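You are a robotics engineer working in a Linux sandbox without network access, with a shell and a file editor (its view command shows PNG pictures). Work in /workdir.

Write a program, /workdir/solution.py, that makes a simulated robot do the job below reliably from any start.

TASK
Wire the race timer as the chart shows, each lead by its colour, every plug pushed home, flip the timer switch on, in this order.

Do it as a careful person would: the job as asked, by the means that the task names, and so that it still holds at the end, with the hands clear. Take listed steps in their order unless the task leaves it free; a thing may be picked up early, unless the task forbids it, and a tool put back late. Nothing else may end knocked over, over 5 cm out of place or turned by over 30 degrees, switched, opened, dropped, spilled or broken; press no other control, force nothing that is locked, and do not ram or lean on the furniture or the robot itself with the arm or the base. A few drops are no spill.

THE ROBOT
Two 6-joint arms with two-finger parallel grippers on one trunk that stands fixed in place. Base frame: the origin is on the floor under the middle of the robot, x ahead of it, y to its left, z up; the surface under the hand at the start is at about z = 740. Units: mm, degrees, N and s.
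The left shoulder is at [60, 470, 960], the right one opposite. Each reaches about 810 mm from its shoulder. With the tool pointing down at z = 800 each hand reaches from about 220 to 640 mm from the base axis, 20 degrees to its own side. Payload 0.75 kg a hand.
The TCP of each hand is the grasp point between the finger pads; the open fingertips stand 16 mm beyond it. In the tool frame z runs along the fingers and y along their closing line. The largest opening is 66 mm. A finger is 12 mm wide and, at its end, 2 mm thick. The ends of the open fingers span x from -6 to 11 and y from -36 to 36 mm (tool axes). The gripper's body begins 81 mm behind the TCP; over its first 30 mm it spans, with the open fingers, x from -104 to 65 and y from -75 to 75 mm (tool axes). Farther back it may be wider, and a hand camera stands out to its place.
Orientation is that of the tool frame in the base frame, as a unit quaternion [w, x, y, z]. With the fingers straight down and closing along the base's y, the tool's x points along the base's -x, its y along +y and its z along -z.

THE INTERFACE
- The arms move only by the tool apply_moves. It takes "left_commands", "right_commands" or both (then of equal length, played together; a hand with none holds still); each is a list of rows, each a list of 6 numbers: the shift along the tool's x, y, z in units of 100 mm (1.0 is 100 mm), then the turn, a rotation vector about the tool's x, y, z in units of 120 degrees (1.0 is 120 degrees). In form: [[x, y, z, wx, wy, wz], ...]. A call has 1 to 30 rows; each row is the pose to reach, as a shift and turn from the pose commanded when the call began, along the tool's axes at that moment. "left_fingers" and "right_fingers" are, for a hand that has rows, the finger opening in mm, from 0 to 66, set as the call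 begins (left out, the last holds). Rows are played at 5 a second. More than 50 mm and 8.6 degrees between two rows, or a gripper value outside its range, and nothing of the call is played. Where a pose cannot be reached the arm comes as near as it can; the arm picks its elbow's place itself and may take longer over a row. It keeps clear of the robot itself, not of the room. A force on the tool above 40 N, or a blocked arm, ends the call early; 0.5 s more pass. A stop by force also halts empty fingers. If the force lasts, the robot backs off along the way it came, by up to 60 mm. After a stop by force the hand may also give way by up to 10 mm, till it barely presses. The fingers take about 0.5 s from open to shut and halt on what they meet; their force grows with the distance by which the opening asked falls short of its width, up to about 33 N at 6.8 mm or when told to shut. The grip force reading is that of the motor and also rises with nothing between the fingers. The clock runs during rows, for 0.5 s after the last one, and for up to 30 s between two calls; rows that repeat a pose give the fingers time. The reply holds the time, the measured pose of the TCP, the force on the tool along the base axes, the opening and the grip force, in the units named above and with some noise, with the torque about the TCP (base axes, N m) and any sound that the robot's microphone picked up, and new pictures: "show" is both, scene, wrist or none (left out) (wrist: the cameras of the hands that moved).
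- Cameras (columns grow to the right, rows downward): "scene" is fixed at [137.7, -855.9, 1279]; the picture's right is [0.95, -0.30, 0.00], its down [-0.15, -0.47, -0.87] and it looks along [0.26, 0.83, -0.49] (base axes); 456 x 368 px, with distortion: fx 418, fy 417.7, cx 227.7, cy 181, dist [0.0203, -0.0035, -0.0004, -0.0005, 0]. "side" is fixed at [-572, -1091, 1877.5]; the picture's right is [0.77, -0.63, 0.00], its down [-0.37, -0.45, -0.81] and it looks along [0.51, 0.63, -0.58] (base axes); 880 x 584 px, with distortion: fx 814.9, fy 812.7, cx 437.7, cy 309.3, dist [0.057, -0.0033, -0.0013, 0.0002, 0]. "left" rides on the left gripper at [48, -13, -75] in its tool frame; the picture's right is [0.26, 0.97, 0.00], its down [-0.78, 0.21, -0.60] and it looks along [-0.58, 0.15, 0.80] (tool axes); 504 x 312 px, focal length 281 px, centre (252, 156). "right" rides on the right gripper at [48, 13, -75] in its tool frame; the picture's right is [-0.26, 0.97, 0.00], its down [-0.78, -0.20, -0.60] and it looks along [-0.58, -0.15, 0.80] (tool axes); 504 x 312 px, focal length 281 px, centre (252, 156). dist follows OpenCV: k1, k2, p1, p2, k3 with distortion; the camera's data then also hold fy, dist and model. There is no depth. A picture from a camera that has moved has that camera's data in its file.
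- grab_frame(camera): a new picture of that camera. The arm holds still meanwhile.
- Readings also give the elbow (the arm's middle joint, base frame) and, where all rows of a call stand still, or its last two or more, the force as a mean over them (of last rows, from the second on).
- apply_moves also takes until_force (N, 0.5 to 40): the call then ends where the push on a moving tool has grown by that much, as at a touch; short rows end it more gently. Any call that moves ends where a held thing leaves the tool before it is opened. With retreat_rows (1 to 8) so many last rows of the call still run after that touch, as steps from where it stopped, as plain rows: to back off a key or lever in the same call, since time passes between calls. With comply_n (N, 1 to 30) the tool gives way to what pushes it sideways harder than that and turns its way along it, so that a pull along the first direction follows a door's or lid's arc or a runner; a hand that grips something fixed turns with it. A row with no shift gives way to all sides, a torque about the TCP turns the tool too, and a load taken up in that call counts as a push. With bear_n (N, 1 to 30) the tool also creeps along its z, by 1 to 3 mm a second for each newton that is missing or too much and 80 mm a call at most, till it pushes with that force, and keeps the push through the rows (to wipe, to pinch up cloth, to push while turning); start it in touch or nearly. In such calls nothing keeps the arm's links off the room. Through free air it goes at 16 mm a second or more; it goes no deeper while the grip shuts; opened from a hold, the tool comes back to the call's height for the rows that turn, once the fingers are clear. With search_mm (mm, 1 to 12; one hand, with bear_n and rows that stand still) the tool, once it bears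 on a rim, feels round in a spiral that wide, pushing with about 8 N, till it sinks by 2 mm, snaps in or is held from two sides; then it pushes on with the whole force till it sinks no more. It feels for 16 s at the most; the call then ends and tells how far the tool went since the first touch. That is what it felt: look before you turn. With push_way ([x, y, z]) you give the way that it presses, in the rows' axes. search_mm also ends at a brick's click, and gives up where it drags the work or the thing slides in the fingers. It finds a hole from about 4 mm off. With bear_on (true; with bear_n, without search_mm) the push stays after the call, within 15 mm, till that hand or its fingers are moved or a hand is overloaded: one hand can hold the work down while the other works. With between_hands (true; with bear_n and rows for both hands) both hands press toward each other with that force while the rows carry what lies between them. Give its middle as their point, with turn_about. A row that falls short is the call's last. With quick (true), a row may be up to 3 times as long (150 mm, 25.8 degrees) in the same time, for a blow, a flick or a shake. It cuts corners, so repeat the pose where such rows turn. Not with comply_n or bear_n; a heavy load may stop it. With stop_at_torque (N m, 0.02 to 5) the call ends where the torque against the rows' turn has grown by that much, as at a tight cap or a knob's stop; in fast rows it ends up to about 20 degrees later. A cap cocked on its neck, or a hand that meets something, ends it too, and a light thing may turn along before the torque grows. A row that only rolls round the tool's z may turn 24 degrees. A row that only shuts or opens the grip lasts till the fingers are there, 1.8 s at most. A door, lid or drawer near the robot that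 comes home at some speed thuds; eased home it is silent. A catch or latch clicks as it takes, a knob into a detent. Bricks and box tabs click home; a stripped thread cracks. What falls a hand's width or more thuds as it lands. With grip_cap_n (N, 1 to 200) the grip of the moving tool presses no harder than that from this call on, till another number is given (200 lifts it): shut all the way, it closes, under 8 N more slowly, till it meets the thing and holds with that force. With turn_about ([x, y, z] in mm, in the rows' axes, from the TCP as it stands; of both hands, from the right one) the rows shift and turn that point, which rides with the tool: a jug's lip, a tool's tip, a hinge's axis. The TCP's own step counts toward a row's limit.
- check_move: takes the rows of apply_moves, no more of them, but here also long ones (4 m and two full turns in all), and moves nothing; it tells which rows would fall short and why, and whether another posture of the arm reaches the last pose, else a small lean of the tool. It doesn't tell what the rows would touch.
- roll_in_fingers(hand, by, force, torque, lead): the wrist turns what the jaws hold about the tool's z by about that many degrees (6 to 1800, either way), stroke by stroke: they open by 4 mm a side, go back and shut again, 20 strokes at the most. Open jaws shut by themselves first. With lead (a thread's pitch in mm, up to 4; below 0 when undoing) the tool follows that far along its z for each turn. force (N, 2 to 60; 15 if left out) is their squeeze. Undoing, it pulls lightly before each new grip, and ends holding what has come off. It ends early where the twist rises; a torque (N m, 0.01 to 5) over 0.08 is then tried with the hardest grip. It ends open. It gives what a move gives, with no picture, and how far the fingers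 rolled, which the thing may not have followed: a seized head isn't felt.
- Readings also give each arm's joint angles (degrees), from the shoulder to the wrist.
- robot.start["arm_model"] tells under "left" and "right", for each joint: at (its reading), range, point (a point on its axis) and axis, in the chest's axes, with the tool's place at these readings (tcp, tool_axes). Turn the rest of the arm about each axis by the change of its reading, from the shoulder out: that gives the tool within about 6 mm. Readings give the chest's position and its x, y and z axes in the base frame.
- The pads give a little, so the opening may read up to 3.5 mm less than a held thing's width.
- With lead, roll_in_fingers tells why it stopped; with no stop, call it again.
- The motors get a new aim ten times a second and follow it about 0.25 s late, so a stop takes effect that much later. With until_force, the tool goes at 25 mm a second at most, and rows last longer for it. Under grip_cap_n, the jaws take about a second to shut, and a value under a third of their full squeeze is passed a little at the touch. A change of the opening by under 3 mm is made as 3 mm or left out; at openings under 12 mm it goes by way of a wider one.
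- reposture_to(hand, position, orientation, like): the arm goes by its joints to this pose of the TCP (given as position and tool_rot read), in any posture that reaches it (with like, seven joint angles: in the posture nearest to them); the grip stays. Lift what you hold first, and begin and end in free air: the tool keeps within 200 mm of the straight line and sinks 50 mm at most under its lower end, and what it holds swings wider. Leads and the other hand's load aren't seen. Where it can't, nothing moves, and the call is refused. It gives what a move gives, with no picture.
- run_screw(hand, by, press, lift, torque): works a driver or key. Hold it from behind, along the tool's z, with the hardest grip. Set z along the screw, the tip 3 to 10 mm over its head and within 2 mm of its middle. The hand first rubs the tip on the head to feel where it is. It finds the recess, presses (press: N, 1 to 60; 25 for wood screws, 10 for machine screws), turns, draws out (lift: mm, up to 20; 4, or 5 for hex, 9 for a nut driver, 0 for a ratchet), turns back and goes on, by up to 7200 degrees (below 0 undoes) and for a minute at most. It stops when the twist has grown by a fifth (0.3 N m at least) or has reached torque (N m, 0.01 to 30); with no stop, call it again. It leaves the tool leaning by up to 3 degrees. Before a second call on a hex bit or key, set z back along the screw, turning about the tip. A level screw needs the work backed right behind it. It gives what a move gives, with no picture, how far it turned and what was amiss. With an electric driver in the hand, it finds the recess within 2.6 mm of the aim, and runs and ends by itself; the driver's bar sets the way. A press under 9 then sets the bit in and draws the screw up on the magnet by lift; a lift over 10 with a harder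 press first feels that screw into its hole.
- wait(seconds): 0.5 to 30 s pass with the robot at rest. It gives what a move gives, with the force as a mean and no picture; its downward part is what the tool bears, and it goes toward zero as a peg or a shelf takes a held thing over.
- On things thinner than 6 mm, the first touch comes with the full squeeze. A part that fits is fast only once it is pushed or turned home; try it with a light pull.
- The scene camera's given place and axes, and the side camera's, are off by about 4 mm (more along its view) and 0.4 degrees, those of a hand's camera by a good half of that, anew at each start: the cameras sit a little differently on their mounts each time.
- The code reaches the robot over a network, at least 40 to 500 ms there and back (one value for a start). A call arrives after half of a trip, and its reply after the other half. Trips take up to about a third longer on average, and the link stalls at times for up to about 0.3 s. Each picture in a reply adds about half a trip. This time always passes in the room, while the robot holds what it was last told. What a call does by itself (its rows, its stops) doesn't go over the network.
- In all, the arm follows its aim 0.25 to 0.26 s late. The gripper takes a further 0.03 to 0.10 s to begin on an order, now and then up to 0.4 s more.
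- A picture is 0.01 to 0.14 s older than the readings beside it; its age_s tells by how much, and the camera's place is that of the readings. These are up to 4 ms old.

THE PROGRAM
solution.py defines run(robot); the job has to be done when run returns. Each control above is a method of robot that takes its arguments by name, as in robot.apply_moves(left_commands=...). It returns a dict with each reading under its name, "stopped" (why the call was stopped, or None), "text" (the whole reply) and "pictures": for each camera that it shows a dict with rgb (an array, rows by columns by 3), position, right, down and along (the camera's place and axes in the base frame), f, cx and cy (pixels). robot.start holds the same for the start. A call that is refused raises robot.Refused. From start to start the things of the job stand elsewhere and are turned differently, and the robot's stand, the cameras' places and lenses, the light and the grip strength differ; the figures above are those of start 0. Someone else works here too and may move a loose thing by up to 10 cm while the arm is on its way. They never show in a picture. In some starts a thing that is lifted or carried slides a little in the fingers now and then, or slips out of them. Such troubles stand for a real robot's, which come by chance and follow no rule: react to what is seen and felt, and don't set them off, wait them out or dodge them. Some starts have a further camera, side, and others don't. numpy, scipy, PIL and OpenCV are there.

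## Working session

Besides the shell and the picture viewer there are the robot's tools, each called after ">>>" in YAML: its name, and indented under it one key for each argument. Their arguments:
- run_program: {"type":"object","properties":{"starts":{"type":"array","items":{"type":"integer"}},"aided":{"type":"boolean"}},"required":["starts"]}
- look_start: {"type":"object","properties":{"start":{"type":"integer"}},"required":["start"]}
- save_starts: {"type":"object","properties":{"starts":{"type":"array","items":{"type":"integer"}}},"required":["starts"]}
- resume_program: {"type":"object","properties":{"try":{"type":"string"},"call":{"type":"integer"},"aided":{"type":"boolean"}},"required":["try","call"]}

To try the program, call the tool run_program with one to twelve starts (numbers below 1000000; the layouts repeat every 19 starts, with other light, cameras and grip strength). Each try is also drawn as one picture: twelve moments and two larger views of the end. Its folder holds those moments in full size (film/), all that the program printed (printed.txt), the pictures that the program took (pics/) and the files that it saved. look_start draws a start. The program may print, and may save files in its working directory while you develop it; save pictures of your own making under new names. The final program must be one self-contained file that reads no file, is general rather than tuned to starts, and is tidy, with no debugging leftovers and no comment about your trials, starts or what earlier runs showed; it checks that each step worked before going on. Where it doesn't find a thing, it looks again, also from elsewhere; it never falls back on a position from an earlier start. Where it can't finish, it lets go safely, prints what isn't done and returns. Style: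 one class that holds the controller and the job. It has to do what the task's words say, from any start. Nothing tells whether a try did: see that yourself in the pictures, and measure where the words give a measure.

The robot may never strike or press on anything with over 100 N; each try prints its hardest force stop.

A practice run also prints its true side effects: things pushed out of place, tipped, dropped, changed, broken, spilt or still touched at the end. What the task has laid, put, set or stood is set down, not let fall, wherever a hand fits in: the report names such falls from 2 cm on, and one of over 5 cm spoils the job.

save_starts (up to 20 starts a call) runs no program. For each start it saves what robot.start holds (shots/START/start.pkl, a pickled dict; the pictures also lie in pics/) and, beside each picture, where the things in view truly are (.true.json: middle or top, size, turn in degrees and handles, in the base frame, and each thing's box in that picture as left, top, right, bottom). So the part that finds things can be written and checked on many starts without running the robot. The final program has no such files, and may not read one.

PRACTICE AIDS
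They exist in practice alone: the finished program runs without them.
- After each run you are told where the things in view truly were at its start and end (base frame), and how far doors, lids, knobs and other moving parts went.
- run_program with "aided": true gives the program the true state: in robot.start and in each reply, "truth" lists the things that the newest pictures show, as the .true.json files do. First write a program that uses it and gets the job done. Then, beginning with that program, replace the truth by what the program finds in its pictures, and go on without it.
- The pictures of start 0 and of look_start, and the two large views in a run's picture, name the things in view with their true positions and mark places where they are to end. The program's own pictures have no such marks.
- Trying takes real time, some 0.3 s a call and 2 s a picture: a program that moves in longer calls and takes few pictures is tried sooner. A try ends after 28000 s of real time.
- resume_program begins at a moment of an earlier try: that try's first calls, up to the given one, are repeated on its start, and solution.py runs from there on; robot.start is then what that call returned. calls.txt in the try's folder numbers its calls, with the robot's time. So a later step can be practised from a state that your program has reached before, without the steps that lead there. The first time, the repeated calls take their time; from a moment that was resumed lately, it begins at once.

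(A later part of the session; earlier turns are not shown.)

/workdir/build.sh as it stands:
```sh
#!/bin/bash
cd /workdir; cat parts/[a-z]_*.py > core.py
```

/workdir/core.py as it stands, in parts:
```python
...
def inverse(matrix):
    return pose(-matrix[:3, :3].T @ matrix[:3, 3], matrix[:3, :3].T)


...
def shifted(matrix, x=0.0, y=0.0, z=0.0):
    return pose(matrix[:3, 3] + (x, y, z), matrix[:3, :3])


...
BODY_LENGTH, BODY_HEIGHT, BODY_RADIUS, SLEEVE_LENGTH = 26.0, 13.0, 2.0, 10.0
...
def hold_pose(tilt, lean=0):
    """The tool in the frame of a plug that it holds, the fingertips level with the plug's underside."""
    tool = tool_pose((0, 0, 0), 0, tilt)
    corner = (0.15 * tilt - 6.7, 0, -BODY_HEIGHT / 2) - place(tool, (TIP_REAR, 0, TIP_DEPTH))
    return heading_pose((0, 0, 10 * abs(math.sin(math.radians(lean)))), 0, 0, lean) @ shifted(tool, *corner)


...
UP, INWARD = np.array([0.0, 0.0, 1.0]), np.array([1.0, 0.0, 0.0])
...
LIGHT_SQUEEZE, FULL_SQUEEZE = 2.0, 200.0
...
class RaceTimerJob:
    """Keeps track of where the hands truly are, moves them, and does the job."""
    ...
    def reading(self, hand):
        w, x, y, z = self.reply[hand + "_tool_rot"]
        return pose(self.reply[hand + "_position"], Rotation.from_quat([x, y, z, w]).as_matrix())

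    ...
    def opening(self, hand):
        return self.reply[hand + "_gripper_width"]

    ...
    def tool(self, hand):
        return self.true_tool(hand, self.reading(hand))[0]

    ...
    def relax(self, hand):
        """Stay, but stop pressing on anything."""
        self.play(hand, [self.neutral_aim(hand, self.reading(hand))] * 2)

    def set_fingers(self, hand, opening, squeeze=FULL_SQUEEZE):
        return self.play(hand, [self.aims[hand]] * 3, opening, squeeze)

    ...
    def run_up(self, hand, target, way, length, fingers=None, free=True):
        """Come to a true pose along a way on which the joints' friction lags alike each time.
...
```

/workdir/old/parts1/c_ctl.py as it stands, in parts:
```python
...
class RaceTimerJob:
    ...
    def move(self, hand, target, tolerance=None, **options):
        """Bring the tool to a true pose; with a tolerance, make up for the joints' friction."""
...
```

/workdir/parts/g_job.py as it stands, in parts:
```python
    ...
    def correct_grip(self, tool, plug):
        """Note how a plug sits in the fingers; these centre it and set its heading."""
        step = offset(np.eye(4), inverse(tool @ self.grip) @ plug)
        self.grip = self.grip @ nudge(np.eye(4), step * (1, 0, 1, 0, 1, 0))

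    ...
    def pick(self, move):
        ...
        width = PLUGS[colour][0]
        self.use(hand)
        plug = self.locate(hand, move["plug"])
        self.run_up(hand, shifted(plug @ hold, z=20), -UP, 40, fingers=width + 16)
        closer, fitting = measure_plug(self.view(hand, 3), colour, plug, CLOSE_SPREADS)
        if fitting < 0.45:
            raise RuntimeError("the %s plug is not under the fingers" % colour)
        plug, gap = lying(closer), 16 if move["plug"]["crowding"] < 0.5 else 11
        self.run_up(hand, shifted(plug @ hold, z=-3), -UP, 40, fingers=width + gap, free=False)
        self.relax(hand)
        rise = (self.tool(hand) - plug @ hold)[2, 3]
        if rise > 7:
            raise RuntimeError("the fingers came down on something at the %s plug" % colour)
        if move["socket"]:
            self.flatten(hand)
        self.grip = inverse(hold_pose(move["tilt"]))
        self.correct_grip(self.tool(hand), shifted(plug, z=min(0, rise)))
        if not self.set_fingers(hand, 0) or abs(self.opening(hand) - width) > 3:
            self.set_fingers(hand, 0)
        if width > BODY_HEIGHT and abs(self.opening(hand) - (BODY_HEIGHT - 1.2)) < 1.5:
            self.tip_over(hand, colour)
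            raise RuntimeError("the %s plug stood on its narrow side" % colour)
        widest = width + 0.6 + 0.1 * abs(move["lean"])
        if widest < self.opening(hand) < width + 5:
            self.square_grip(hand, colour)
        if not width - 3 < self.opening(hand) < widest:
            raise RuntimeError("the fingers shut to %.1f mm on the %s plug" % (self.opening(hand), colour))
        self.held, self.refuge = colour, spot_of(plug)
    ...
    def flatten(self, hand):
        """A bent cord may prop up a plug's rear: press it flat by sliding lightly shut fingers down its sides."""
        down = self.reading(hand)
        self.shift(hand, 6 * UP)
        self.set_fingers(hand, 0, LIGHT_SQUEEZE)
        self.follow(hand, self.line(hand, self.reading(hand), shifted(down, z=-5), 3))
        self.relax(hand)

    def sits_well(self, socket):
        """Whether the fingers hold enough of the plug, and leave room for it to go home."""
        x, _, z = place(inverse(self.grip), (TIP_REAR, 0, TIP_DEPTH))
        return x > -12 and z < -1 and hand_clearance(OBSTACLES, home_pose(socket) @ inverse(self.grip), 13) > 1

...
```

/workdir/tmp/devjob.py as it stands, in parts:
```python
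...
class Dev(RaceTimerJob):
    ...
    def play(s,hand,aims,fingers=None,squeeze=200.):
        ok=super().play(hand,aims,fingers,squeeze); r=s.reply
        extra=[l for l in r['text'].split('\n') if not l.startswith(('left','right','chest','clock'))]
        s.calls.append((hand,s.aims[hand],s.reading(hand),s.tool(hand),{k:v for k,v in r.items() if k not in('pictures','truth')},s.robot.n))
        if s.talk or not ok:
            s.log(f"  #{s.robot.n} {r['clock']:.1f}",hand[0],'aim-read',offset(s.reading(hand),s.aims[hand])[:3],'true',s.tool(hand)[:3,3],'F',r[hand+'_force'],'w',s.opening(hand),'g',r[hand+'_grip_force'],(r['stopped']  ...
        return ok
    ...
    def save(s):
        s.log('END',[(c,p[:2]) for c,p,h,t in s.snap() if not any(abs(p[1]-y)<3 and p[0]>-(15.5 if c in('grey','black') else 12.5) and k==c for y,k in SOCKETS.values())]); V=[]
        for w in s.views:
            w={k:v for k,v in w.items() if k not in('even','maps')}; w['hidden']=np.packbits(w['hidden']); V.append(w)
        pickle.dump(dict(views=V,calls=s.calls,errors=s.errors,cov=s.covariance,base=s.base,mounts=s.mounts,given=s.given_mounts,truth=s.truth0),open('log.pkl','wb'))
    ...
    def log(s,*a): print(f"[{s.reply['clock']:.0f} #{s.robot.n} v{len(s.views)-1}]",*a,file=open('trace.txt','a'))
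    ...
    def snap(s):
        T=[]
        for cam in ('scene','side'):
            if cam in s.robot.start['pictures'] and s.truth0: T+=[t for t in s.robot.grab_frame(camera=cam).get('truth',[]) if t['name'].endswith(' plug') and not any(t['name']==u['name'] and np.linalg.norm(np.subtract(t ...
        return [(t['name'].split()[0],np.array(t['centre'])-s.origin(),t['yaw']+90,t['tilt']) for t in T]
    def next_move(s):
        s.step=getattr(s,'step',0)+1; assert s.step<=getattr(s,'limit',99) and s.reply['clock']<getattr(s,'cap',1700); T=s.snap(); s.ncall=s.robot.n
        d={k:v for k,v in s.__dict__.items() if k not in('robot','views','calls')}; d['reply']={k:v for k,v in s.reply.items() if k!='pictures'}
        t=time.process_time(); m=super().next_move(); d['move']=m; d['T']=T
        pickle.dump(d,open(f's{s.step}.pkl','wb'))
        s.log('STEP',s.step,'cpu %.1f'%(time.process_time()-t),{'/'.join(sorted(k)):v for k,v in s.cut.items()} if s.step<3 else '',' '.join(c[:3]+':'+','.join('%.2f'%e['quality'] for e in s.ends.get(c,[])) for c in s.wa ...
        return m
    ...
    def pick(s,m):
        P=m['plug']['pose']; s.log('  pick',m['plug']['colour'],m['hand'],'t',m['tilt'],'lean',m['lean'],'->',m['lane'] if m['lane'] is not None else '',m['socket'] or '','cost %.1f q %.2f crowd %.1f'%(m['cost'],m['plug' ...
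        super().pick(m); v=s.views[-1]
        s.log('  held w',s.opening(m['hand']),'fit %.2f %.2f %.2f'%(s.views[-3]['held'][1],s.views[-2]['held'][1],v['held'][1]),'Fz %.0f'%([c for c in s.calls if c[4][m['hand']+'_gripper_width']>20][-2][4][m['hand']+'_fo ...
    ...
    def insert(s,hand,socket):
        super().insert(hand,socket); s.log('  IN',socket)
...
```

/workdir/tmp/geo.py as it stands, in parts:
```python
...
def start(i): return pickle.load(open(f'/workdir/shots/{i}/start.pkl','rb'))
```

```bash
cd /workdir; cat parts/c_plug.py; sed -n 120,210p parts/f_plan.py
```

```text
# ---------------------------------------------------------------- finding the plugs

# A plug's frame lies in the middle of its body, x toward its tip and z up.
BODY_LENGTH, BODY_HEIGHT, BODY_RADIUS, SLEEVE_LENGTH = 26.0, 13.0, 2.0, 10.0
# Width of the body and length of the pin of each lead's plugs.
PLUGS = {"yellow": (13.0, 14.0), "red": (13.0, 14.0), "blue": (13.0, 14.0),
         "black": (13.0, 10.0), "grey": (18.0, 9.0)}
VIVID = ("red", "blue", "yellow")
# How far a plug may be from where it is expected: when spotted, under the hand, in the fingers, in a socket.
LYING_SPREADS = np.array([3.0, 3.0, 1.0, 4.0, 4.0, 8.0])
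CLOSE_SPREADS = np.array([4.0, 3.5, 0.3, 3.0, 3.0, 4.0])
HELD_SPREADS = np.array([3.5, 0.5, 0.8, 0.5, 2.0, 0.5])
SEATED_SPREADS = np.array([4.0, 0.8, 0.4, 2.0, 2.0, 2.0])
# The part of the table where leads are looked for.
MAP_LOW, MAP_HIGH = np.array([-280, -596]), np.array([280, 596])


def body_half(colour):
    return np.array([BODY_LENGTH, PLUGS[colour][0], BODY_HEIGHT]) / 2


def tip_of(colour):
    return np.array([BODY_LENGTH / 2 + PLUGS[colour][1], 0, 0])


def lying(plug):
    """The pose of a plug that lies flat on the table."""
    return heading_pose((*plug[:2, 3], BODY_HEIGHT / 2), heading_of(plug))


def hold_pose(tilt, lean=0):
    """The tool in the frame of a plug that it holds, the fingertips level with the plug's underside."""
    tool = tool_pose((0, 0, 0), 0, tilt)
    corner = (0.15 * tilt - 6.7, 0, -BODY_HEIGHT / 2) - place(tool, (TIP_REAR, 0, TIP_DEPTH))
    return heading_pose((0, 0, 10 * abs(math.sin(math.radians(lean)))), 0, 0, lean) @ shifted(tool, *corner)


def plug_at(colour, tip):
    """The pose of a plug that points into the boxes, by the place of its tip."""
    return pose(tip - tip_of(colour))


def home_pose(socket):
    return plug_at(SOCKETS[socket][1], socket_place(socket) + (PLUGS[SOCKETS[socket][1]][1], 0, 0))


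def plug_edges(colour, eye):
    """Points on the edges of a plug's body and sleeve that an eye in its frame sees."""
    half = body_half(colour)
    points, tangents, weights = block_edges(-half, half, BODY_RADIUS, eye, 1.0)
    weights = np.where(weights < 1, 0.3, 1.0)
    side = np.array([0, eye[2], -eye[1]]) / np.hypot(eye[1], eye[2])
    back = np.tile(np.linspace(1.5, SLEEVE_LENGTH - 1, 6), 2)[:, None]
    sleeve = (-half[0] - back) * (1, 0, 0) + side * (3.7 - 0.12 * back) * np.repeat([[1], [-1]], 6, 0)
    seen = ~behind_block(sleeve, eye, -half, half)
    sleeve_reach = np.array([[-half[0] - SLEEVE_LENGTH - 15, -3.9, -3.9], [-half[0] - 0.2, 3.9, 3.9]])
    clear = ~behind_block(points, eye, *sleeve_reach)
    return (np.vstack([points[clear], sleeve[seen]]),
            np.vstack([tangents[clear], np.tile((1.0, 0, 0), (seen.sum(), 1))]),
            np.r_[weights[clear], np.full(seen.sum(), 0.4)])


def search_plug(view, colour, expected, spreads):
    """The shift of a plug, in its own axes, that lays its edges best on the picture's."""
    camera = inverse(expected) @ view["pose"]
    points, tangents, weights = plug_edges(colour, camera[:3, 3])
    weights = weights * np.where(tangents[:, 0] == 1, 1, 2)
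    normals = edge_normals(view, points, tangents, camera)[1]
    ranges = [0.8 * np.arange(-int(3 * spread), int(3 * spread) + 1) for spread in spreads]
    shifts = np.reshape(np.meshgrid(*ranges), (3, -1)).T
    pixels = project(view, points + shifts[:, None], camera)
    soft = cv2.GaussianBlur(view["even"], (0, 0), 0.8)
    contrast = np.linalg.norm(sample(soft, pixels + 1.7 * normals) - sample(soft, pixels - 1.7 * normals), axis=2)
    clearness = np.where(in_sight(view, pixels), ramp(contrast, 2, 30) ** 0.5, 0.3) @ weights / weights.sum()
    return shifts[np.argmax(clearness - 0.008 * ((shifts / spreads) ** 2).sum(1))]


def fit_plug(view, colour, expected, spreads, shift=(0, 0, 0)):
    """A plug's pose by its edges, and the share of its outline that fits.

    A glossy side mirrors the table, so that the body looks narrower than it is: its width is fitted too.
    """
    def marks(values, points):
        sides = np.clip(points[:, 1] / 5, -1, 1) * (abs(points[:, 0]) < BODY_LENGTH / 2 - 1)
        return place(expected @ nudge(np.eye(4), values), points + np.outer(sides, (0, values[6], 0)))

    step = np.r_[shift, np.zeros(4)]
    for reach in (4, 3, 2, 2):
        plug = expected @ nudge(np.eye(4), step)
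        points, tangents, weights = plug_edges(colour, place(inverse(plug), view["pose"][:3, 3]))
        pixels, normals = edge_normals(view, marks(step, points), tangents @ plug[:3, :3].T)
        seen = in_sight(view, pixels)
        points, pixels, normals, weights = points[seen], pixels[seen], normals[seen], weights[seen]
        found, contrast = find_edges(view, pixels, normals, reach)
        step, _, errors = robust_fit(lambda values: ((project(view, marks(values, points)) - found) * normals).sum(1),
                                     0.6 * weights * np.minimum(1, contrast / 8), 0.3 * reach,
                                     step, np.diag(np.r_[spreads, 0.4] ** -2))
    outline = weights == 1
    fitting = ((np.abs(errors) < 1.0) & (contrast > 0))[outline].sum() / max(20, outline.sum())
    return expected @ nudge(np.eye(4), step), fitting


def measure_plug(view, colour, expected, spreads):
    """Search for a plug near where it is expected, then fit it."""
    return fit_plug(view, colour, expected, spreads, search_plug(view, colour, expected, spreads[:3]))


def table_map(view, blocks):
    """The table in a view, in cells of 1 mm; blocks hide what is behind them.

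    Gives the place of the first cell, which cells are seen, how much each looks like each lead,
    and the edges at the height of a plug's middle and top. Gives None if no table is seen.
    """
    cells = np.stack(np.meshgrid(*map(np.arange, MAP_LOW, MAP_HIGH, (4, 4)), [0.0], indexing="ij"), -1)[:, :, 0]
    cells, eye = cells + (1.5, 1.5, BODY_HEIGHT / 2), view["pose"][:3, 3]
    seen = in_sight(view, project(view, cells)) & ((cells - eye) @ view["pose"][:3, 2] > 20)
    seen &= np.linalg.norm(cells - eye, axis=2) < min(2 * eye[2], 450)
    for low, high in blocks:
        seen[seen] = ~behind_block(cells[seen], eye, low - 3, high + 3)
    if seen.sum() < 50:
        return None
    window = ndimage.find_objects(np.uint8(seen))[0]
    cells, seen = cells[window], seen[window]

    def grow(image, how=cv2.INTER_LINEAR):
        return cv2.resize(np.float32(image), None, fx=4, fy=4, interpolation=how)

    picture = cv2.GaussianBlur(np.log(view["rgb"] + np.float32(12)), (0, 0), 130 / eye[2])
    levels = [cv2.remap(picture, grow(project(view, cells + (0, 0, rise))), None, cv2.INTER_LINEAR)
              for rise in (0, BODY_HEIGHT / 2 - 0.6)]
    small, bare = cv2.resize(levels[0], None, fx=0.25, fy=0.25, interpolation=cv2.INTER_AREA), seen
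    for spread in (10, 6, 4, 3):
        weight = np.float32(bare + 1e-4 * seen)
        table = cv2.GaussianBlur(small * weight[..., None], (0, 0), spread)
        table /= cv2.GaussianBlur(weight, (0, 0), spread)[..., None] + 1e-9
        bare = seen & ((small - table).min(2) > -0.06)
    red, green, blue = cv2.split(levels[0] - grow(table))
    dark = -(red + green + blue) / 3
    neutral = ramp(np.maximum(abs(blue - red), abs(red - green)), 0.3, 0.2)
    likeness = {"red": ramp(red - np.maximum(green, blue), 0.2, 0.5),
                "blue": ramp(blue - red, 0.3, 0.55),
                "yellow": ramp(green - blue, 0.25, 0.55) * ramp(red - green, -0.15, -0.05),
                "black": ramp(dark, 0.45, 0.8) * neutral,
                "grey": ramp(dark + 3 * (blue - red), 0.1, 0.3) * ramp(dark, 1.1, 0.85) * neutral}
    vivid = np.max([likeness["red"], likeness["blue"], likeness["yellow"], ramp(dark, 0.9, 1.1)], 0)
    disc = cv2.getStructuringElement(cv2.MORPH_ELLIPSE, (13, 13))
    likeness["black"] = cv2.morphologyEx(likeness["black"], cv2.MORPH_CLOSE, disc) * ramp(dark, 0.05, 0.2)
    likeness["grey"] *= 1 - cv2.dilate(vivid, np.ones((5, 5), np.uint8))
    seen = grow(seen, cv2.INTER_NEAREST)
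    return {"corner": cells[0, 0, :2] - 1.5, "seen": seen,
            "likeness": {colour: values * seen for colour, values in likeness.items()},
            "edges": np.vstack([edge_maps(level - cv2.GaussianBlur(level, (0, 0), 4), seen, 0.008, 0.04, 0.8)
                                for level in levels])}


def plug_pattern(colour):
    """Marks of a plug seen from above, as rows of x, y, weight, and the map that shows the mark.

    Maps 0 and 12 show edges along the plug at the height of its middle and top, 18 those across it, 24 its colour.
    """
    length, width = body_half(colour)[:2] - 0.6
    groups = ((0.30, 12, np.linspace(-10, 10, 6), (-width, width)),
              (0.20, 18, (-length, length), np.linspace(2.5 - width, width - 2.5, 4)),
              (0.12, 0, (-16, -19, -22), (-3.2, 3.2)), (0.12, 0, (-26, -29, -32, -35), (-2.2, 2.2)),
              (0.13, 24, (-9, -3, 3, 9), (2 - width, width - 2)), (0.13, 24, (-17, -21, -25, -29, -33), (0,)),
              (-0.12, 24, (30, 34, 38), (0,)), (-0.12, 24, (-30, -24, 19), (-11, 11)))
    return np.array([(x, y, weight / len(xs) / len(ys), kind)
                     for weight, kind, xs, ys in groups for x in xs for y in ys])


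def spot_plugs(table, colour, count):
    """The poses on the table's map that look most like a plug, each with its score."""
    likeness = table["likeness"][colour]
    cells = 2 * np.argwhere(cv2.blur(likeness, (13, 13))[::2, ::2] > 0.45)
    maps = np.pad(np.vstack([table["edges"], likeness[None]]), ((0, 0), (40, 40), (40, 40)))
    pattern, headings, scores = plug_pattern(colour), np.arange(0, 360, 7.5), []
    for heading in headings:
        rows, columns = 40 + np.round(about(2, heading)[:2, :2] @ pattern[:, :2].T).astype(int)
        kinds = pattern[:, 3].astype(int)
        kinds = np.where(kinds < 24, kinds // 12 * 12 + (kinds - round(heading / 15)) % 12, 24)
        scores.append(maps[kinds, cells[:, :1] + rows, cells[:, 1:] + columns] @ pattern[:, 2])
    headings, scores, spots = headings[np.argmax(scores, 0)], np.max(scores, 0, initial=0), []
    while len(spots) < count and scores.max(initial=0) > 0.6:
        best = scores.argmax()
        spots.append((spot_pose(np.r_[table["corner"] + cells[best], headings[best]]), scores[best]))
        scores[np.linalg.norm(cells - cells[best], axis=1) < 20] = 0
    return spots


def find_plugs(view, table):
    """The loose plugs in a view, the clearest first, each with its colour, pose and the crowding round it."""
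    found, kept = [], []
    for colour in PLUGS:
        for plug, score in spot_plugs(table, colour, 4):
            plug, fitting = fit_plug(view, colour, plug, LYING_SPREADS)
            found.append({"colour": colour, "pose": plug,
                          "quality": (2 * score + fitting) / 3 - 0.15 * (not wholly_seen(table, plug))})
    for plug in sorted(found, key=lambda plug: -plug["quality"]):
        if plug["quality"] > 0.6 and not any(same_plug(plug, other) for other in kept):
            unclear = (plug["colour"], "grey", "black" if plug["colour"] == "grey" else None)
            others = np.max([values for colour, values in table["likeness"].items() if colour not in unclear], 0)
            reach = PLUGS[plug["colour"]][0] / 2 + 8
            beside = on_map(table, others, plug["pose"], np.arange(-14, 9), np.arange(-reach, reach))
            plug["crowding"] = beside.sum() / 40
            kept.append(plug)
    return kept


def on_map(table, image, plug, xs, ys):
    """A map's values on a grid that is given in a plug's frame; zero off the map."""
    grid = place(plug, np.reshape(np.meshgrid(xs, ys, [0]), (3, -1)).T)[:, :2] - table["corner"]
    return ndimage.map_coordinates(image, grid.T, order=0)


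def wholly_seen(table, plug):
    return on_map(table, table["seen"], plug, (-28, 0, 22), (-6, 6)).all()


def same_plug(one, other):
    gap = np.linalg.norm((one["pose"] - other["pose"])[:2, 3])
    return gap < (32 if one["colour"] == other["colour"] else 13)


def unmoved(one, other):
    return np.linalg.norm((one - other)[:2, 3]) < 10 and abs(wrap(heading_of(one) - heading_of(other))) < 20
        return [colour for colour in APPROACHES if self.empty_sockets(colour)]

    def loose_ends(self, colour):
        """The plugs of a lead that are seen lying on the table, each with the cord from it on."""
        return [(plug, cord) for plug, cord in zip(self.ends[colour], (self.cords[colour], self.cords[colour][::-1]))
                if plug["quality"] > 0 and "socket" not in plug]

    def beneath(self, colour):
        return [other for other in self.waiting() if other in self.ends and self.lies_on(colour, other)]

    def strain(self, hand, tools, opening):
        """How awkward poses of the tool are: zero if at ease, above 100 if out of the question."""
        room = joint_room(self.angles(hand, inverse(self.base_pose()) @ tools) - self.errors[ARM_SLOTS[hand]][:6])
        clearance = self.clearance(tools, opening)
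        return excess(-room, -25, 10) + excess(-clearance, -12, 4) + 100 * ((room < 5) | (clearance < 2))

    def holding(self, hand, spots, height=BODY_HEIGHT / 2):
        """For each tilt, the strain of holding a plug at spots."""
        return self.strain(hand, spot_pose(spots, height)[..., None, :, :] @ HOLDS, 30)

    def pushes(self, hand, socket):
        """For each tilt, the cost of pushing a plug into a socket with a hand."""
        plug = plug_at(SOCKETS[socket][1], socket_place(socket) + 5 * INWARD)
        return self.strain(hand, plug @ HOLDS, 13) + ((TILTS - 20) / 14) ** 2

    def takes(self, spots, socket):
        """The cost of taking a plug from spots into a socket, with the hand and tilt that suit best."""
        return np.min([(self.holding(hand, spots) + self.pushes(hand, socket)).min(-1) for hand in HANDS], 0)

    def aloft(self, hand, grip, points, heading, penalties=0):
        """The handiest pose of a held plug at one of the points, and its cost; the higher, the freer it may turn."""
        bends = points - np.r_[OVERHANG * toward(heading), 0]
        plugs = heading_pose(bends[:, None], heading + SWINGS[:, 0], -SWINGS[:, 1]) @ pose((OVERHANG, 0, 0))
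        costs = (self.strain(hand, plugs @ inverse(grip), 13) + np.reshape(penalties, (-1, 1))
                 + ((SWINGS / (0.15, 0.12)) ** 2).sum(1) / points[:, 2:] ** 2)
        return plugs[np.unravel_index(costs.argmin(), costs.shape)], costs.min()

    def laying(self, hand, grip, colour, lane):
        """The poses through which a plug comes down on a lane, and their cost."""
        plugs, costs = zip(*[self.aloft(hand, grip, point[None], lane[2]) for point in laying_arc(colour, lane)])
        return list(plugs) + [spot_pose(lane, CARRY_HEIGHT)], np.mean(costs) + 100 * (max(costs) > 100)

    def clutter(self, colour, cords, staying=(), unparking=0):
        """The cost of loops and other leads near the points of cords; those that are not staying can be moved."""
        cost = np.zeros(cords.shape[:-2])
        for other in APPROACHES.keys() - {colour}:
            if other in self.waiting() and other in self.cords:
                gaps = distance_from(resample(self.cords[other], 60), cords).min(-1)
                removal = 25 if other in staying else 4 + unparking * bool(self.layings[other])
                cost += 2 * ramp(gaps, 65, NEAR) + removal * ramp(gaps, NEAR + 6, NEAR - 4)
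            if len(self.empty_sockets(other)) < 2:
                cost += 6 * ramp(loop_depth(other, cords).max(-1), -40, 10)
        return cost

    def gripping_cost(self, hand, plug, hoisting):
        """For each tilt, the cost of taking a plug where it lies, and the best lean for that.

        A wrist that has to turn the long way round afterwards winds up a cord that does not hang free.
        """
        tools = lying(plug["pose"]) @ np.array([[hold_pose(tilt, lean) for lean in LEANS] for tilt in TILTS])
        costs = self.strain(hand, tools, 30) + 0.12 * abs(LEANS)
        if not hoisting:
            angles = self.angles(hand, inverse(self.base_pose()) @ tools)
            costs += 15 * (abs(angles[..., 5] - angles[..., 0] + heading_of(plug["pose"])) > 180)
        for failed in self.failures_at(plug):
            alike = 0.5 + (TILTS[:, None] == failed["tilt"]) + (LEANS == failed["lean"])
            costs += 1.5 + (failed["hand"] == hand) * alike
        cost = costs.min(1) + self.clutter(plug["colour"], plug["pose"][None, :2, 3]) / 4 + min(plug["crowding"], 3)
        return cost + 3 * ramp(plug["quality"], SURE, 0.6), LEANS[costs.argmin(1)]

    def best_moves(self, plug, hand, costs, **details):
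        """A list with the move at the tilt that costs least, if any is feasible."""
        grips, leans = self.gripping_cost(hand, plug, "lane" in details)
        tilt = np.argmin(grips + costs)
        move = {"plug": plug, "hand": hand, "tilt": TILTS[tilt], "lean": leans[tilt], "cost": (grips + costs)[tilt]}
        return [{"lane": None, "socket": None, **move, **details}] * bool(move["cost"] < 100)

    def plugging_cost(self, hand, spot, socket):
        """For each tilt, the cost of carrying a plug from a spot to a socket and pushing it in."""
        return self.holding(hand, plugging_path(spot, socket)[1:], CARRY_HEIGHT).max(0) + self.pushes(hand, socket)

    def laying_moves(self, colour, hand, lanes, costs, socket=None):
        """The best moves that hoist a lead and lay it on one of the lanes; with a socket, the plug goes on into it."""
        shoulder, moves = place(self.base_pose(), self.shoulders[hand])[:2], []
        starts = lanes[:, :2] - 0.8 * LENGTHS[colour] * toward(lanes[:, 2])
        stretch = excess(np.linalg.norm(starts - shoulder, axis=1), 500, 40)
        handy = np.argsort(costs + stretch + excess(np.linalg.norm(lanes[:, :2] - shoulder, axis=1), 620, 40))[:200]
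        costs = costs[handy, None] + self.holding(hand, lanes[handy], CARRY_HEIGHT if socket else BODY_HEIGHT / 2)
        for index in np.argsort(costs.min(1) + stretch[handy])[:5]:
            lane, tilt = lanes[handy[index]], costs[index].argmin()
            cost = costs[index] + self.laying(hand, inverse(HOLDS[tilt]), colour, lane)[1]
```

```bash
cd /workdir; python3 - <<'E'
p='parts/g_job.py'; s=open(p).read()
old=s[s.index("        self.run_up(hand, shifted(plug @ hold, z=-3), -UP, 40, fingers=width + gap, free=False)"):s.index("        if width > BODY_HEIGHT and abs(self.opening(hand)")]
new='''        self.run_up(hand, shifted(plug @ hold, z=3), -UP, 40, fingers=width + gap, free=False)
        if (self.tool(hand) - plug @ hold)[2, 3] > 8:
            raise RuntimeError("the fingers came down on something at the %s plug" % colour)
        self.flatten(hand)
        self.grip = inverse(hold_pose(move["tilt"]))
        self.correct_grip(self.tool(hand), shifted(plug, z=min(0, (self.tool(hand) - plug @ hold)[2, 3])))
        if not self.set_fingers(hand, 0) or abs(self.opening(hand) - width) > 3:
            self.set_fingers(hand, 0)
        self.relax(hand)
'''
s=s.replace(old,new)
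old=s[s.index("        down = self.reading(hand)\n"):s.index("    def sits_well")]
new='''        self.set_fingers(hand, 0, LIGHT_SQUEEZE)
        self.play(hand, [shifted(self.aims[hand], z=-depth) for depth in (3, 6, 9, 9)])

'''
s=s.replace(old,new)
open(p,'w').write(s)
E
./build.sh
cat > solution.py <<'E'
import sys; sys.path.insert(0,'/workdir/tmp')
from devjob import *
def run(robot):
    st,col=('/workdir/runs/039_start136/s11.pkl','grey') if robot.start['clock']<700 and robot.start['clock']>590 else ('/workdir/runs/039_start126/s17.pkl','yellow')
    j=Dev(robot,st)
    fl=j.flatten
    def flatten(hand):
        j.talk=True; j.log('before',j.tool(hand)[:3,3],[(p,t) for c,p,h,t in j.snap() if c==col]); fl(hand); j.log('after',[(p,t) for c,p,h,t in j.snap() if c==col])
    j.flatten=flatten
    try:
        m=RaceTimerJob.next_move(j); j.pick(m); j.log('end',[(p,t) for c,p,h,t in j.snap() if c==col])
    finally: j.save()
E
grep -n "^548\|^ *548" runs/039_start126/calls.txt | cut -c1-150
```

```text
548:548 1169.7 s grab_frame
```

>>> resume_program:
  try: "039_start136"
  call: 355
  aided: true

```text
start 136: the program ran to its end; ended at 627 s after 16 calls; force stops 0; side effects: race grey lead a is still touched; picture: runs/041_start136/film.png
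truly, at the start (base frame, mm): red lead middle [321.0, 150.0, 743.0]; red plug middle [287.0, 360.0, 746.0], turned 5.0 degrees; red plug middle [363.0, -58.0, 746.0], turned -169.0 degrees; black lead middle [263.0, -133.0, 743.0]; black plug middle [248.0, 3.0, 746.0], turned 6.0 degrees; black plug middle [278.0, -269.0, 746.0], turned -174.0 degrees; grey lead middle [354.0, 353.0, 743.0]; grey plug middle [387.0, 484.0, 746.0], turned -16.0 degrees; grey plug middle [320.0, 221.0, 746.0], turned 164.0 degrees; blue lead middle [313.0, -215.0, 743.0]; blue plug middle [326.0, -1.0, 746.0], turned -3.0 degrees; blue plug middle [300.0, -428.0, 746.0], turned 177.0 degrees; yellow lead middle [446.0, -89.0, 743.0]; yellow plug middle [442.0, 109.0, 746.0], turned 1.0 degrees; yellow plug middle [451.0, -288.0, 746.0], turned -179.0 degrees; timer switch middle [528.0, -12.0, 816.0], slid to 0.0 (shut 0.0, open 15.0)
truly, at the end (base frame, mm): red lead middle [381.0, -99.0, 758.0]; red plug middle [469.0, 35.0, 780.0], turned -90.0 degrees; red plug middle [469.0, -240.0, 780.0], turned -90.0 degrees; black lead middle [554.0, 494.0, 744.0]; black plug middle [662.0, 577.0, 747.0], turned -50.0 degrees; black plug middle [450.0, 406.0, 746.0], turned 135.0 degrees; grey lead middle [292.0, 117.0, 765.0]; grey plug middle [295.0, -11.0, 805.0], turned -180.0 degrees; grey plug middle [289.0, 250.0, 747.0], turned 2.0 degrees; blue lead middle [381.0, -148.0, 759.0]; blue plug middle [469.0, -5.0, 780.0], turned -89.0 degrees; blue plug middle [469.0, -280.0, 780.0], turned -90.0 degrees; yellow lead middle [467.0, -486.0, 743.0]; yellow plug middle [269.0, -492.0, 746.0], turned 92.0 degrees; yellow plug middle [664.0, -493.0, 747.0], turned -93.0 degrees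; timer switch middle [528.0, -12.0, 816.0], slid to 0.0 (shut 0.0, open 15.0)
truly, parts that move: timer switch slides from 0 (shut) to 15 (open) mm: 0 at the start, 0 to 0 on the way, 0 at the end
```

```bash
cd /workdir; cat runs/041_start136/trace.txt; sed -n 1,12p runs/041_start136/calls.txt >/dev/null; grep -n "class\|def lag_band" -A12 parts/a_geo.py | sed -n 1,40p
```

```text
[604 #355 v-1]   pick grey right t 14 lean 0 ->  screen cost 1.2 q 0.87 crowd 0.0 [-186.   -46.2] -94
[619 #362 v1] before [-185.5  -43.2   21.7] [(array([-186.,  -45.,    8.]), 82), (array([-193.,  225.,    7.]), 87)]
[621 #363 v1]   #363 621.1 r aim-read [-3.9 -0.1 -3. ] true [-187.   -44.1   19.1] F [1.6, -0.3, 1.7] w 17.8 g 1.0 
[623 #364 v1]   #364 623.0 r aim-read [-3.9 -0.5 -8.8] true [-187.   -43.6   15.9] F [-3.8, -6.0, 9.1] w 17.8 g 3.7 
[623 #365 v1] after [(array([-188.,  -45.,    7.]), 88), (array([-193.,  226.,    7.]), 87)]
[624 #366 v1]   #366 624.3 r aim-read [-4.3 -0.5 -8.8] true [-186.6  -43.6   15.9] F [-3.0, -8.0, 9.4] w 16.7 g 32.5 
[625 #367 v1]   #367 625.3 r aim-read [-0.2  2.1  2.8] true [-185.8  -44.6   16.4] F [0.6, 0.3, -0.1] w 16.7 g 33.4 
[627 #368 v1]   #368 627.0 r aim-read [ 0.5  3.6 15.1] true [-185.3  -44.3   73.4] F [0.0, 1.2, -2.4] w 16.7 g 33.3 
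[627 #369 v2]   held w 16.7 fit 0.99 0.81 0.95 Fz 2 grip [ 0.5 -0.3  1.2] truth (array([-186.,  -46.,   64.]), -180.0, 89)
[627 #370 v2] end [(array([-185.,  -46.,   64.]), 89), (array([-191.,  215.,    7.]), 89)]
[627 #371 v2] END [('black', array([182., 542.])), ('black', array([-30., 371.])), ('grey', array([-185.,  -46.])), ('grey', array([-191.,  215.])), ('yellow', array([-211., -527.])), ('yellow', array([ 184., -528.]))]
183:def lag_band(shoulder, angles):
184-    """The least and most that the joints' aims lead them by; the upper arm trails more when it lifts."""
185-    least = -JOINT_LAG
186-    least[1] = min(least[1], 0.19 * (3 - joint_loads(*forward(shoulder, angles))[1]))
187-    return least, JOINT_LAG
188-
189-
190-def hand_points(opening):
191-    """Points on the hand's surface, in the tool frame."""
192-    sections = ((TIP_DEPTH, TIP_FRONT, TIP_REAR, 2), (0, -4.5, 11, 9), (-25, -9, 16, 14),
193-                (-50, -14, 20, 18), (-81, -20, 20, 25))
194-    points = [(x, opening / 2 + thickness, z) for z, *ends, thickness in sections for x in ends]
195-    points += [(x, y, -81) for x in (-20, 20) for y in (0, 55, 75)]
```

>>> resume_program:
  try: "039_start126"
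  call: 548
  aided: true

```text
start 126: the program ran to its end; ended at 1200 s after 16 calls; force stops 0; side effects: race yellow lead b is still touched; picture: runs/042_start126/film.png
truly, at the start (base frame, mm): red lead middle [381.0, 126.0, 743.0]; red plug middle [426.0, 335.0, 746.0], turned -12.0 degrees; red plug middle [336.0, -83.0, 746.0], turned 168.0 degrees; black lead middle [372.0, -236.0, 743.0]; black plug middle [414.0, -105.0, 746.0], turned -18.0 degrees; black plug middle [330.0, -365.0, 746.0], turned 162.0 degrees; grey lead middle [456.0, 77.0, 745.0]; grey plug middle [435.0, 211.0, 746.0], turned 6.0 degrees; grey plug middle [492.0, -55.0, 748.0], turned -160.0 degrees; blue lead middle [452.0, -360.0, 743.0]; blue plug middle [498.0, -151.0, 746.0], turned -12.0 degrees; blue plug middle [406.0, -569.0, 746.0], turned 168.0 degrees; yellow lead middle [441.0, -157.0, 743.0]; yellow plug middle [486.0, 37.0, 746.0], turned -12.0 degrees; yellow plug middle [397.0, -351.0, 746.0], turned 167.0 degrees; timer switch middle [578.0, -112.0, 816.0], slid to 0.0 (shut 0.0, open 15.0)
truly, at the end (base frame, mm): red lead middle [430.0, -198.0, 759.0]; red plug middle [519.0, -65.0, 780.0], turned -89.0 degrees; red plug middle [519.0, -340.0, 780.0], turned -90.0 degrees; black lead middle [447.0, 54.0, 762.0]; black plug middle [516.0, 15.0, 781.0], turned -90.0 degrees; black plug middle [517.0, 110.0, 780.0], turned -90.0 degrees; grey lead middle [444.0, -186.0, 767.0]; grey plug middle [516.0, -240.0, 781.0], turned -89.0 degrees; grey plug middle [516.0, -145.0, 780.0], turned -89.0 degrees; blue lead middle [431.0, -246.0, 757.0]; blue plug middle [518.0, -380.0, 780.0], turned -91.0 degrees; blue plug middle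 [519.0, -105.0, 780.0], turned -89.0 degrees; yellow lead middle [340.0, 96.0, 761.0]; yellow plug middle [341.0, 293.0, 746.0], turned -1.0 degrees; yellow plug middle [343.0, -96.0, 805.0], turned -179.0 degrees; timer switch middle [578.0, -112.0, 816.0], slid to 0.0 (shut 0.0, open 15.0)
truly, parts that move: timer switch slides from 0 (shut) to 15 (open) mm: 0 at the start, 0 to 0 on the way, 0 at the end
```

```bash
cd /workdir; cat runs/042_start126/trace.txt; grep -n "yellow\|timer gate" -A0 runs/039_start126/trace.txt | tail -40 | cut -c1-200
```

```text
[1170 #548 v-1]   pick yellow right t 28 lean 0 ->  timer gate cost 2.5 q 0.97 crowd 1.9 [-186.1  -28. ] -91
[1187 #555 v1] before [-186.3  -22.6   21.4] [(array([-188.,  365.,    6.]), 90), (array([-187.,  -30.,    8.]), 81)]
[1191 #556 v1]   #556 1190.9 r aim-read [-2.2 -2.2 -2.4] true [-187.8  -24.    18.3] F [-4.0, -5.5, 0.5] w 12.7 g 3.4 
[1193 #557 v1]   #557 1192.6 r aim-read [ -2.5  -2.3 -10.1] true [-187.5  -23.9   17. ] F [-4.1, -5.0, 10.3] w 12.7 g 3.4 
[1193 #558 v1] after [(array([-188.,  365.,    6.]), 90), (array([-188.,  -31.,    7.]), 85)]
[1195 #559 v1]   #559 1194.8 r aim-read [ -2.8  -2.4 -10.1] true [-187.2  -23.8   17. ] F [0.1, 1.3, 13.5] w 11.9 g 32.8 
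[1196 #560 v1]   #560 1196.1 r aim-read [-0.  -0.1  0.7] true [-186.6  -22.7   19. ] F [-1.6, -2.0, 0.0] w 11.8 g 32.7 
[1198 #561 v1]   #561 1198.2 r aim-read [ 2.   3.2 14.6] true [-187.8  -24.4   73.4] F [-0.2, 1.6, -3.5] w 11.8 g 33.1 
[1198 #562 v2]   held w 11.8 fit 0.89 0.85 0.88 Fz 1 grip [-0.8 -0.1  1.8] truth (array([-188.,  -31.,   64.]), -179.0, 86)
[1198 #563 v2] end [(array([-189.,  358.,    6.]), 90), (array([-188.,  -31.,   65.]), 86)]
[1198 #564 v2] END [('yellow', array([-189.,  358.])), ('yellow', array([-188.,  -31.]))]
1:[90 #45 v20] STEP 1 cpu 2.0 {'grey/yellow': ['yellow']} 
--
7:[151 #77 v25] STEP 2 cpu 1.3 {'grey/yellow': ['yellow']} 
--
14:[227 #116 v32]   pick yellow left t 8 lean -18 -> [ -95.   70. -100.]  cost 18.2 q 0.99 crowd 0.0 [-44.6  99.6] 75
--
85:[850 #397 v83]   pick yellow left t 28 lean 0 -> [180. 530.  10.]  cost 7.4 q 0.99 crowd 0.0 [-36.7 451.1] 77
--
113:[1098 #514 v104]   pick yellow left t 28 lean 0 -> [-195.  -30.  -90.]  cost 8.6 q 0.99 crowd 1.3 [180.2 529. ] 9
--
119:[1168 #548 v109]   pick yellow right t 28 lean 0 ->  timer gate cost 2.5 q 0.97 crowd 1.9 [-186.1  -28. ] -91
--
125:[1230 #573 v114]   IN timer gate
--
127:[1236 #578 v115]   pick yellow left t 20 lean 0 ->  gate box cost 0.7 q 0.98 crowd 0.7 [-187.8  342.9] 95
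--
138:[1311 #611 v124] CHECK timer gate 0.2 fit 0.95 [-11.   0.   0.]
```

```bash
cd /workdir; python3 - <<'E'
p='parts/g_job.py'; s=open(p).read()
s=s.replace("shifted(plug @ hold, z=3), -UP, 40, fingers=width + gap","shifted(plug @ hold, z=6), -UP, 40, fingers=width + gap")
s=s.replace("if (self.tool(hand) - plug @ hold)[2, 3] > 8:","if (self.tool(hand) - plug @ hold)[2, 3] > 11:")
s=s.replace("for depth in (3, 6, 9, 9)]","for depth in (3, 6, 9, 12, 12)]")
open(p,'w').write(s)
E
./build.sh
```

```text
(no output)
```

>>> resume_program:
  try: "039_start126"
  call: 548
  aided: true

```text
start 126: the program ran to its end; ended at 1200 s after 16 calls; force stops 0; side effects: race yellow lead b is still touched; picture: runs/043_start126/film.png
truly, at the start (base frame, mm): red lead middle [381.0, 126.0, 743.0]; red plug middle [426.0, 335.0, 746.0], turned -12.0 degrees; red plug middle [336.0, -83.0, 746.0], turned 168.0 degrees; black lead middle [372.0, -236.0, 743.0]; black plug middle [414.0, -105.0, 746.0], turned -18.0 degrees; black plug middle [330.0, -365.0, 746.0], turned 162.0 degrees; grey lead middle [456.0, 77.0, 745.0]; grey plug middle [435.0, 211.0, 746.0], turned 6.0 degrees; grey plug middle [492.0, -55.0, 748.0], turned -160.0 degrees; blue lead middle [452.0, -360.0, 743.0]; blue plug middle [498.0, -151.0, 746.0], turned -12.0 degrees; blue plug middle [406.0, -569.0, 746.0], turned 168.0 degrees; yellow lead middle [441.0, -157.0, 743.0]; yellow plug middle [486.0, 37.0, 746.0], turned -12.0 degrees; yellow plug middle [397.0, -351.0, 746.0], turned 167.0 degrees; timer switch middle [578.0, -112.0, 816.0], slid to 0.0 (shut 0.0, open 15.0)
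truly, at the end (base frame, mm): red lead middle [430.0, -198.0, 759.0]; red plug middle [519.0, -65.0, 780.0], turned -89.0 degrees; red plug middle [519.0, -340.0, 780.0], turned -90.0 degrees; black lead middle [447.0, 54.0, 762.0]; black plug middle [516.0, 15.0, 781.0], turned -90.0 degrees; black plug middle [517.0, 110.0, 780.0], turned -90.0 degrees; grey lead middle [444.0, -186.0, 767.0]; grey plug middle [516.0, -240.0, 781.0], turned -89.0 degrees; grey plug middle [516.0, -145.0, 780.0], turned -89.0 degrees; blue lead middle [431.0, -246.0, 757.0]; blue plug middle [518.0, -380.0, 780.0], turned -91.0 degrees; blue plug middle [519.0, -105.0, 780.0], turned -89.0 degrees; yellow lead middle [341.0, 98.0, 760.0]; yellow plug middle [341.0, 295.0, 746.0], turned -1.0 degrees; yellow plug middle [344.0, -93.0, 807.0], turned -179.0 degrees; timer switch middle [578.0, -112.0, 816.0], slid to 0.0 (shut 0.0, open 15.0)
truly, parts that move: timer switch slides from 0 (shut) to 15 (open) mm: 0 at the start, 0 to 0 on the way, 0 at the end
```

```bash
cd /workdir; cat runs/043_start126/trace.txt; cat tmp/ev.py tmp/mkset.py | head -70; cat tmp/u8.py
```

```text
[1170 #548 v-1]   pick yellow right t 28 lean 0 ->  timer gate cost 2.5 q 0.97 crowd 1.9 [-186.1  -28. ] -91
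[1187 #555 v1] before [-185.1  -21.7   24.2] [(array([-188.,  365.,    6.]), 90), (array([-187.,  -30.,    8.]), 81)]
[1190 #556 v1]   #556 1190.5 r aim-read [-3.3 -3.9 -4.3] true [-185.6  -21.6   23.8] F [0.0, 0.4, 3.1] w 12.7 g 3.6 
[1192 #557 v1]   #557 1192.5 r aim-read [-3.  -5.3 -9.5] true [-185.8  -20.1   17. ] F [-0.1, -1.9, 9.9] w 12.8 g 2.1 
[1192 #558 v1] after [(array([-188.,  365.,    6.]), 90), (array([-186.,  -30.,    7.]), 90)]
[1195 #559 v1]   #559 1194.6 r aim-read [-2.5 -5.3 -9.5] true [-186.3  -20.1   17. ] F [-4.0, -4.3, 9.4] w 11.8 g 33.3 
[1196 #560 v1]   #560 1195.9 r aim-read [-0.4 -0.7 -0.7] true [-185.3  -18.5   20.5] F [-1.6, -2.0, 0.7] w 11.8 g 32.7 
[1198 #561 v1]   #561 1198.0 r aim-read [ 2.   2.6 13.7] true [-186.2  -19.    76.4] F [1.5, 2.4, -3.1] w 11.8 g 33.3 
[1198 #562 v2]   held w 11.8 fit 0.97 0.86 0.94 Fz 1 grip [ 1.3 -0.2 -0.1] truth (array([-186.,  -28.,   66.]), -179.0, 91)
[1198 #563 v2] end [(array([-189.,  360.,    6.]), 90), (array([-186.,  -28.,   67.]), 91)]
[1198 #564 v2] END [('yellow', array([-189.,  360.])), ('yellow', array([-186.,  -28.]))]
import warnings; warnings.simplefilter("ignore")
from f import *
S=[s for s in pickle.load(open('picks.pkl','rb')) if s['run'] not in('020_start61','020_start63')]
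def prep(w,bare=True):
    v=dict(w); v['even']=cv2.GaussianBlur(16*np.sqrt(v['rgb'].astype(np.float32)+4),(0,0),0.7)
    v['hidden']=np.zeros((312,504),bool) if bare else np.unpackbits(w['hidden'])[:312*504].reshape(312,504)>0
    return v
def pitch_of(P): return -np.degrees(np.arcsin(P[2,0]))
def stats(name,rows):
    for col in list(PLUGS)+['all']:
        A=np.array([r[1:] for r in rows if col in(r[0],'all')])
        if not len(A): continue
        e=A[:,0]-A[:,1]; big=A[:,1]>=4
        print(f'{name} {col:7s} n {len(A):3d} pitch err mean {e.mean():5.1f} sd {e.std():4.1f} >4: {(abs(e)>4).sum():3d} | pitched n {big.sum():3d} mean {e[big].mean():5.1f} sd {e[big].std():4.1f} | flat mean {e[~big].mean():5.1f} sd {e[~big].std():4.1f}', *(['| more',A[:,2:].mean(0).round(2),A[:,2:].std(0).round(2)] if A.shape[1]>2 else []))
# labelled picks: views locate, closer, held, sightings
from f import *
import glob,os,re
S=[]
for run in sorted(glob.glob('../runs/0[23]*_start*')):
    name=os.path.basename(run)
    if not(os.path.exists(run+'/log.pkl') and os.path.exists(run+'/trace.txt')): continue
    D=pickle.load(open(run+'/log.pkl','rb')); V=D['views']
    if not D.get('truth') or len(D['truth'])<3: continue
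    sw=[t for t in D['truth'] if 'switch' in t['name']][0]['centre']; O=np.array([sw[0]-48,sw[1]+47,740])
    L=open(run+'/trace.txt').read().split('\n'); n=0
    for i,l in enumerate(L):
        m=re.search(r'v(\d+)\]\s+pick (\w+) (\w+) t (\d+)(?: lean (-?\d+))? ->(.*)cost',l)
        if not m or 'held' not in L[i+1]: continue
        v=int(re.search(r'v(\d+)\]',L[i+1]).group(1)); col=m.group(2); ks=[v-2,v-1,v]; socket=next((s for s in sorted(SOCKETS,key=len,reverse=True) if s in m.group(6)),None)
        for l2 in L[i+2:]:
            if 'STEP' in l2 or 'IN ' in l2: break
            if 'sight' in l2: ks.append(int(re.search(r'v(\d+)\]',l2).group(1)))
        views=[]
        for k in ks:
            w=V[k]
            if 'held' not in w or not w.get('truth'): break
            P=w['held'][0]; c=[(np.linalg.norm(np.array(t['centre'])-O-P[:3,3]),t) for t in w['truth'] if t['name']==col+' plug']
            if not c: break
            t=min(c,key=lambda c:c[0])[1]
            views.append(dict({q:w[q] for q in ('rgb','hidden','pose','tool','f','centre','dist','hand','held','open')},true=np.array(t['centre'])-O,pitch=90-t['tilt'],yaw=t['yaw'],k=k))
        if len(views)>=3: S.append(dict(run=name,colour=col,hand=m.group(3),tilt=int(m.group(4)),lean=int(m.group(5) or 0),socket=socket,views=views)); n+=1
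    print(name,n,end='; ')
pickle.dump(S,open('picks.pkl','wb')); print(len(S))
# replay sighting pictures of an unaided run on the state of an aided run of the same start
from f import *
import json,glob
import core
run,state,hand,colour,socket,tilt=sys.argv[1:7]; nums=sys.argv[7].split(',')
def pic(n):
    f=f'../runs/{run}/pics/{int(n):03d}_{hand}'; d=json.load(open(f+'.json')); d['rgb']=np.array(Image.open(f+'.png').convert('RGB')); return d
j=RaceTimerJob.__new__(RaceTimerJob); j.__dict__.update(pickle.load(open(f'../runs/{state}','rb')))
class R:
    def grab_frame(s,camera): return {'pictures':{hand:s.p}}
j.robot=R(); j.held=colour; j.grip=inverse(hold_pose(float(tilt))); ims=[]
LAST={}
_fb=core.fit_boxes
def fb(view,*a):
    r=_fb(view,*a); LAST['fit']=r; return r
core.fit_boxes=fb
for k,n in enumerate(nums):
    j.robot.p=pic(n); rd=make_view(j.robot.p)['pose']@inverse(j.given_mounts[hand]); x,y,z,w=Rotation.from_matrix(rd[:3,:3]).as_quat()
    r=dict(j.reply); r[hand+'_position']=rd[:3,3]; r[hand+'_tool_rot']=[w,x,y,z]; r[hand+'_gripper_width']=PLUGS[colour][0]-1; j.take(hand,r)
    v=j.view(hand,1 if k else 10); t0=j.tip(hand)-socket_place(socket)
    bare=dict(v,hidden=np.zeros_like(v['hidden'])); P,fit=measure_plug(bare,colour,v['tool']@j.grip,HELD_SPREADS); ims.append(draw(v,colour,P,3,75))
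    ok=j.measure_grip(v); holes=j.take_bearings(v) if k else None
    print(n,'read',rd[:3,3],'tip',t0,'->',j.tip(hand)-socket_place(socket),'plugfit %.2f'%fit,'grip',offset(np.eye(4),hold_pose(float(tilt))@j.grip)[[0,2,4]],holes,LAST['fit'][2:4] if k else '')
sheet(ims,5)
```

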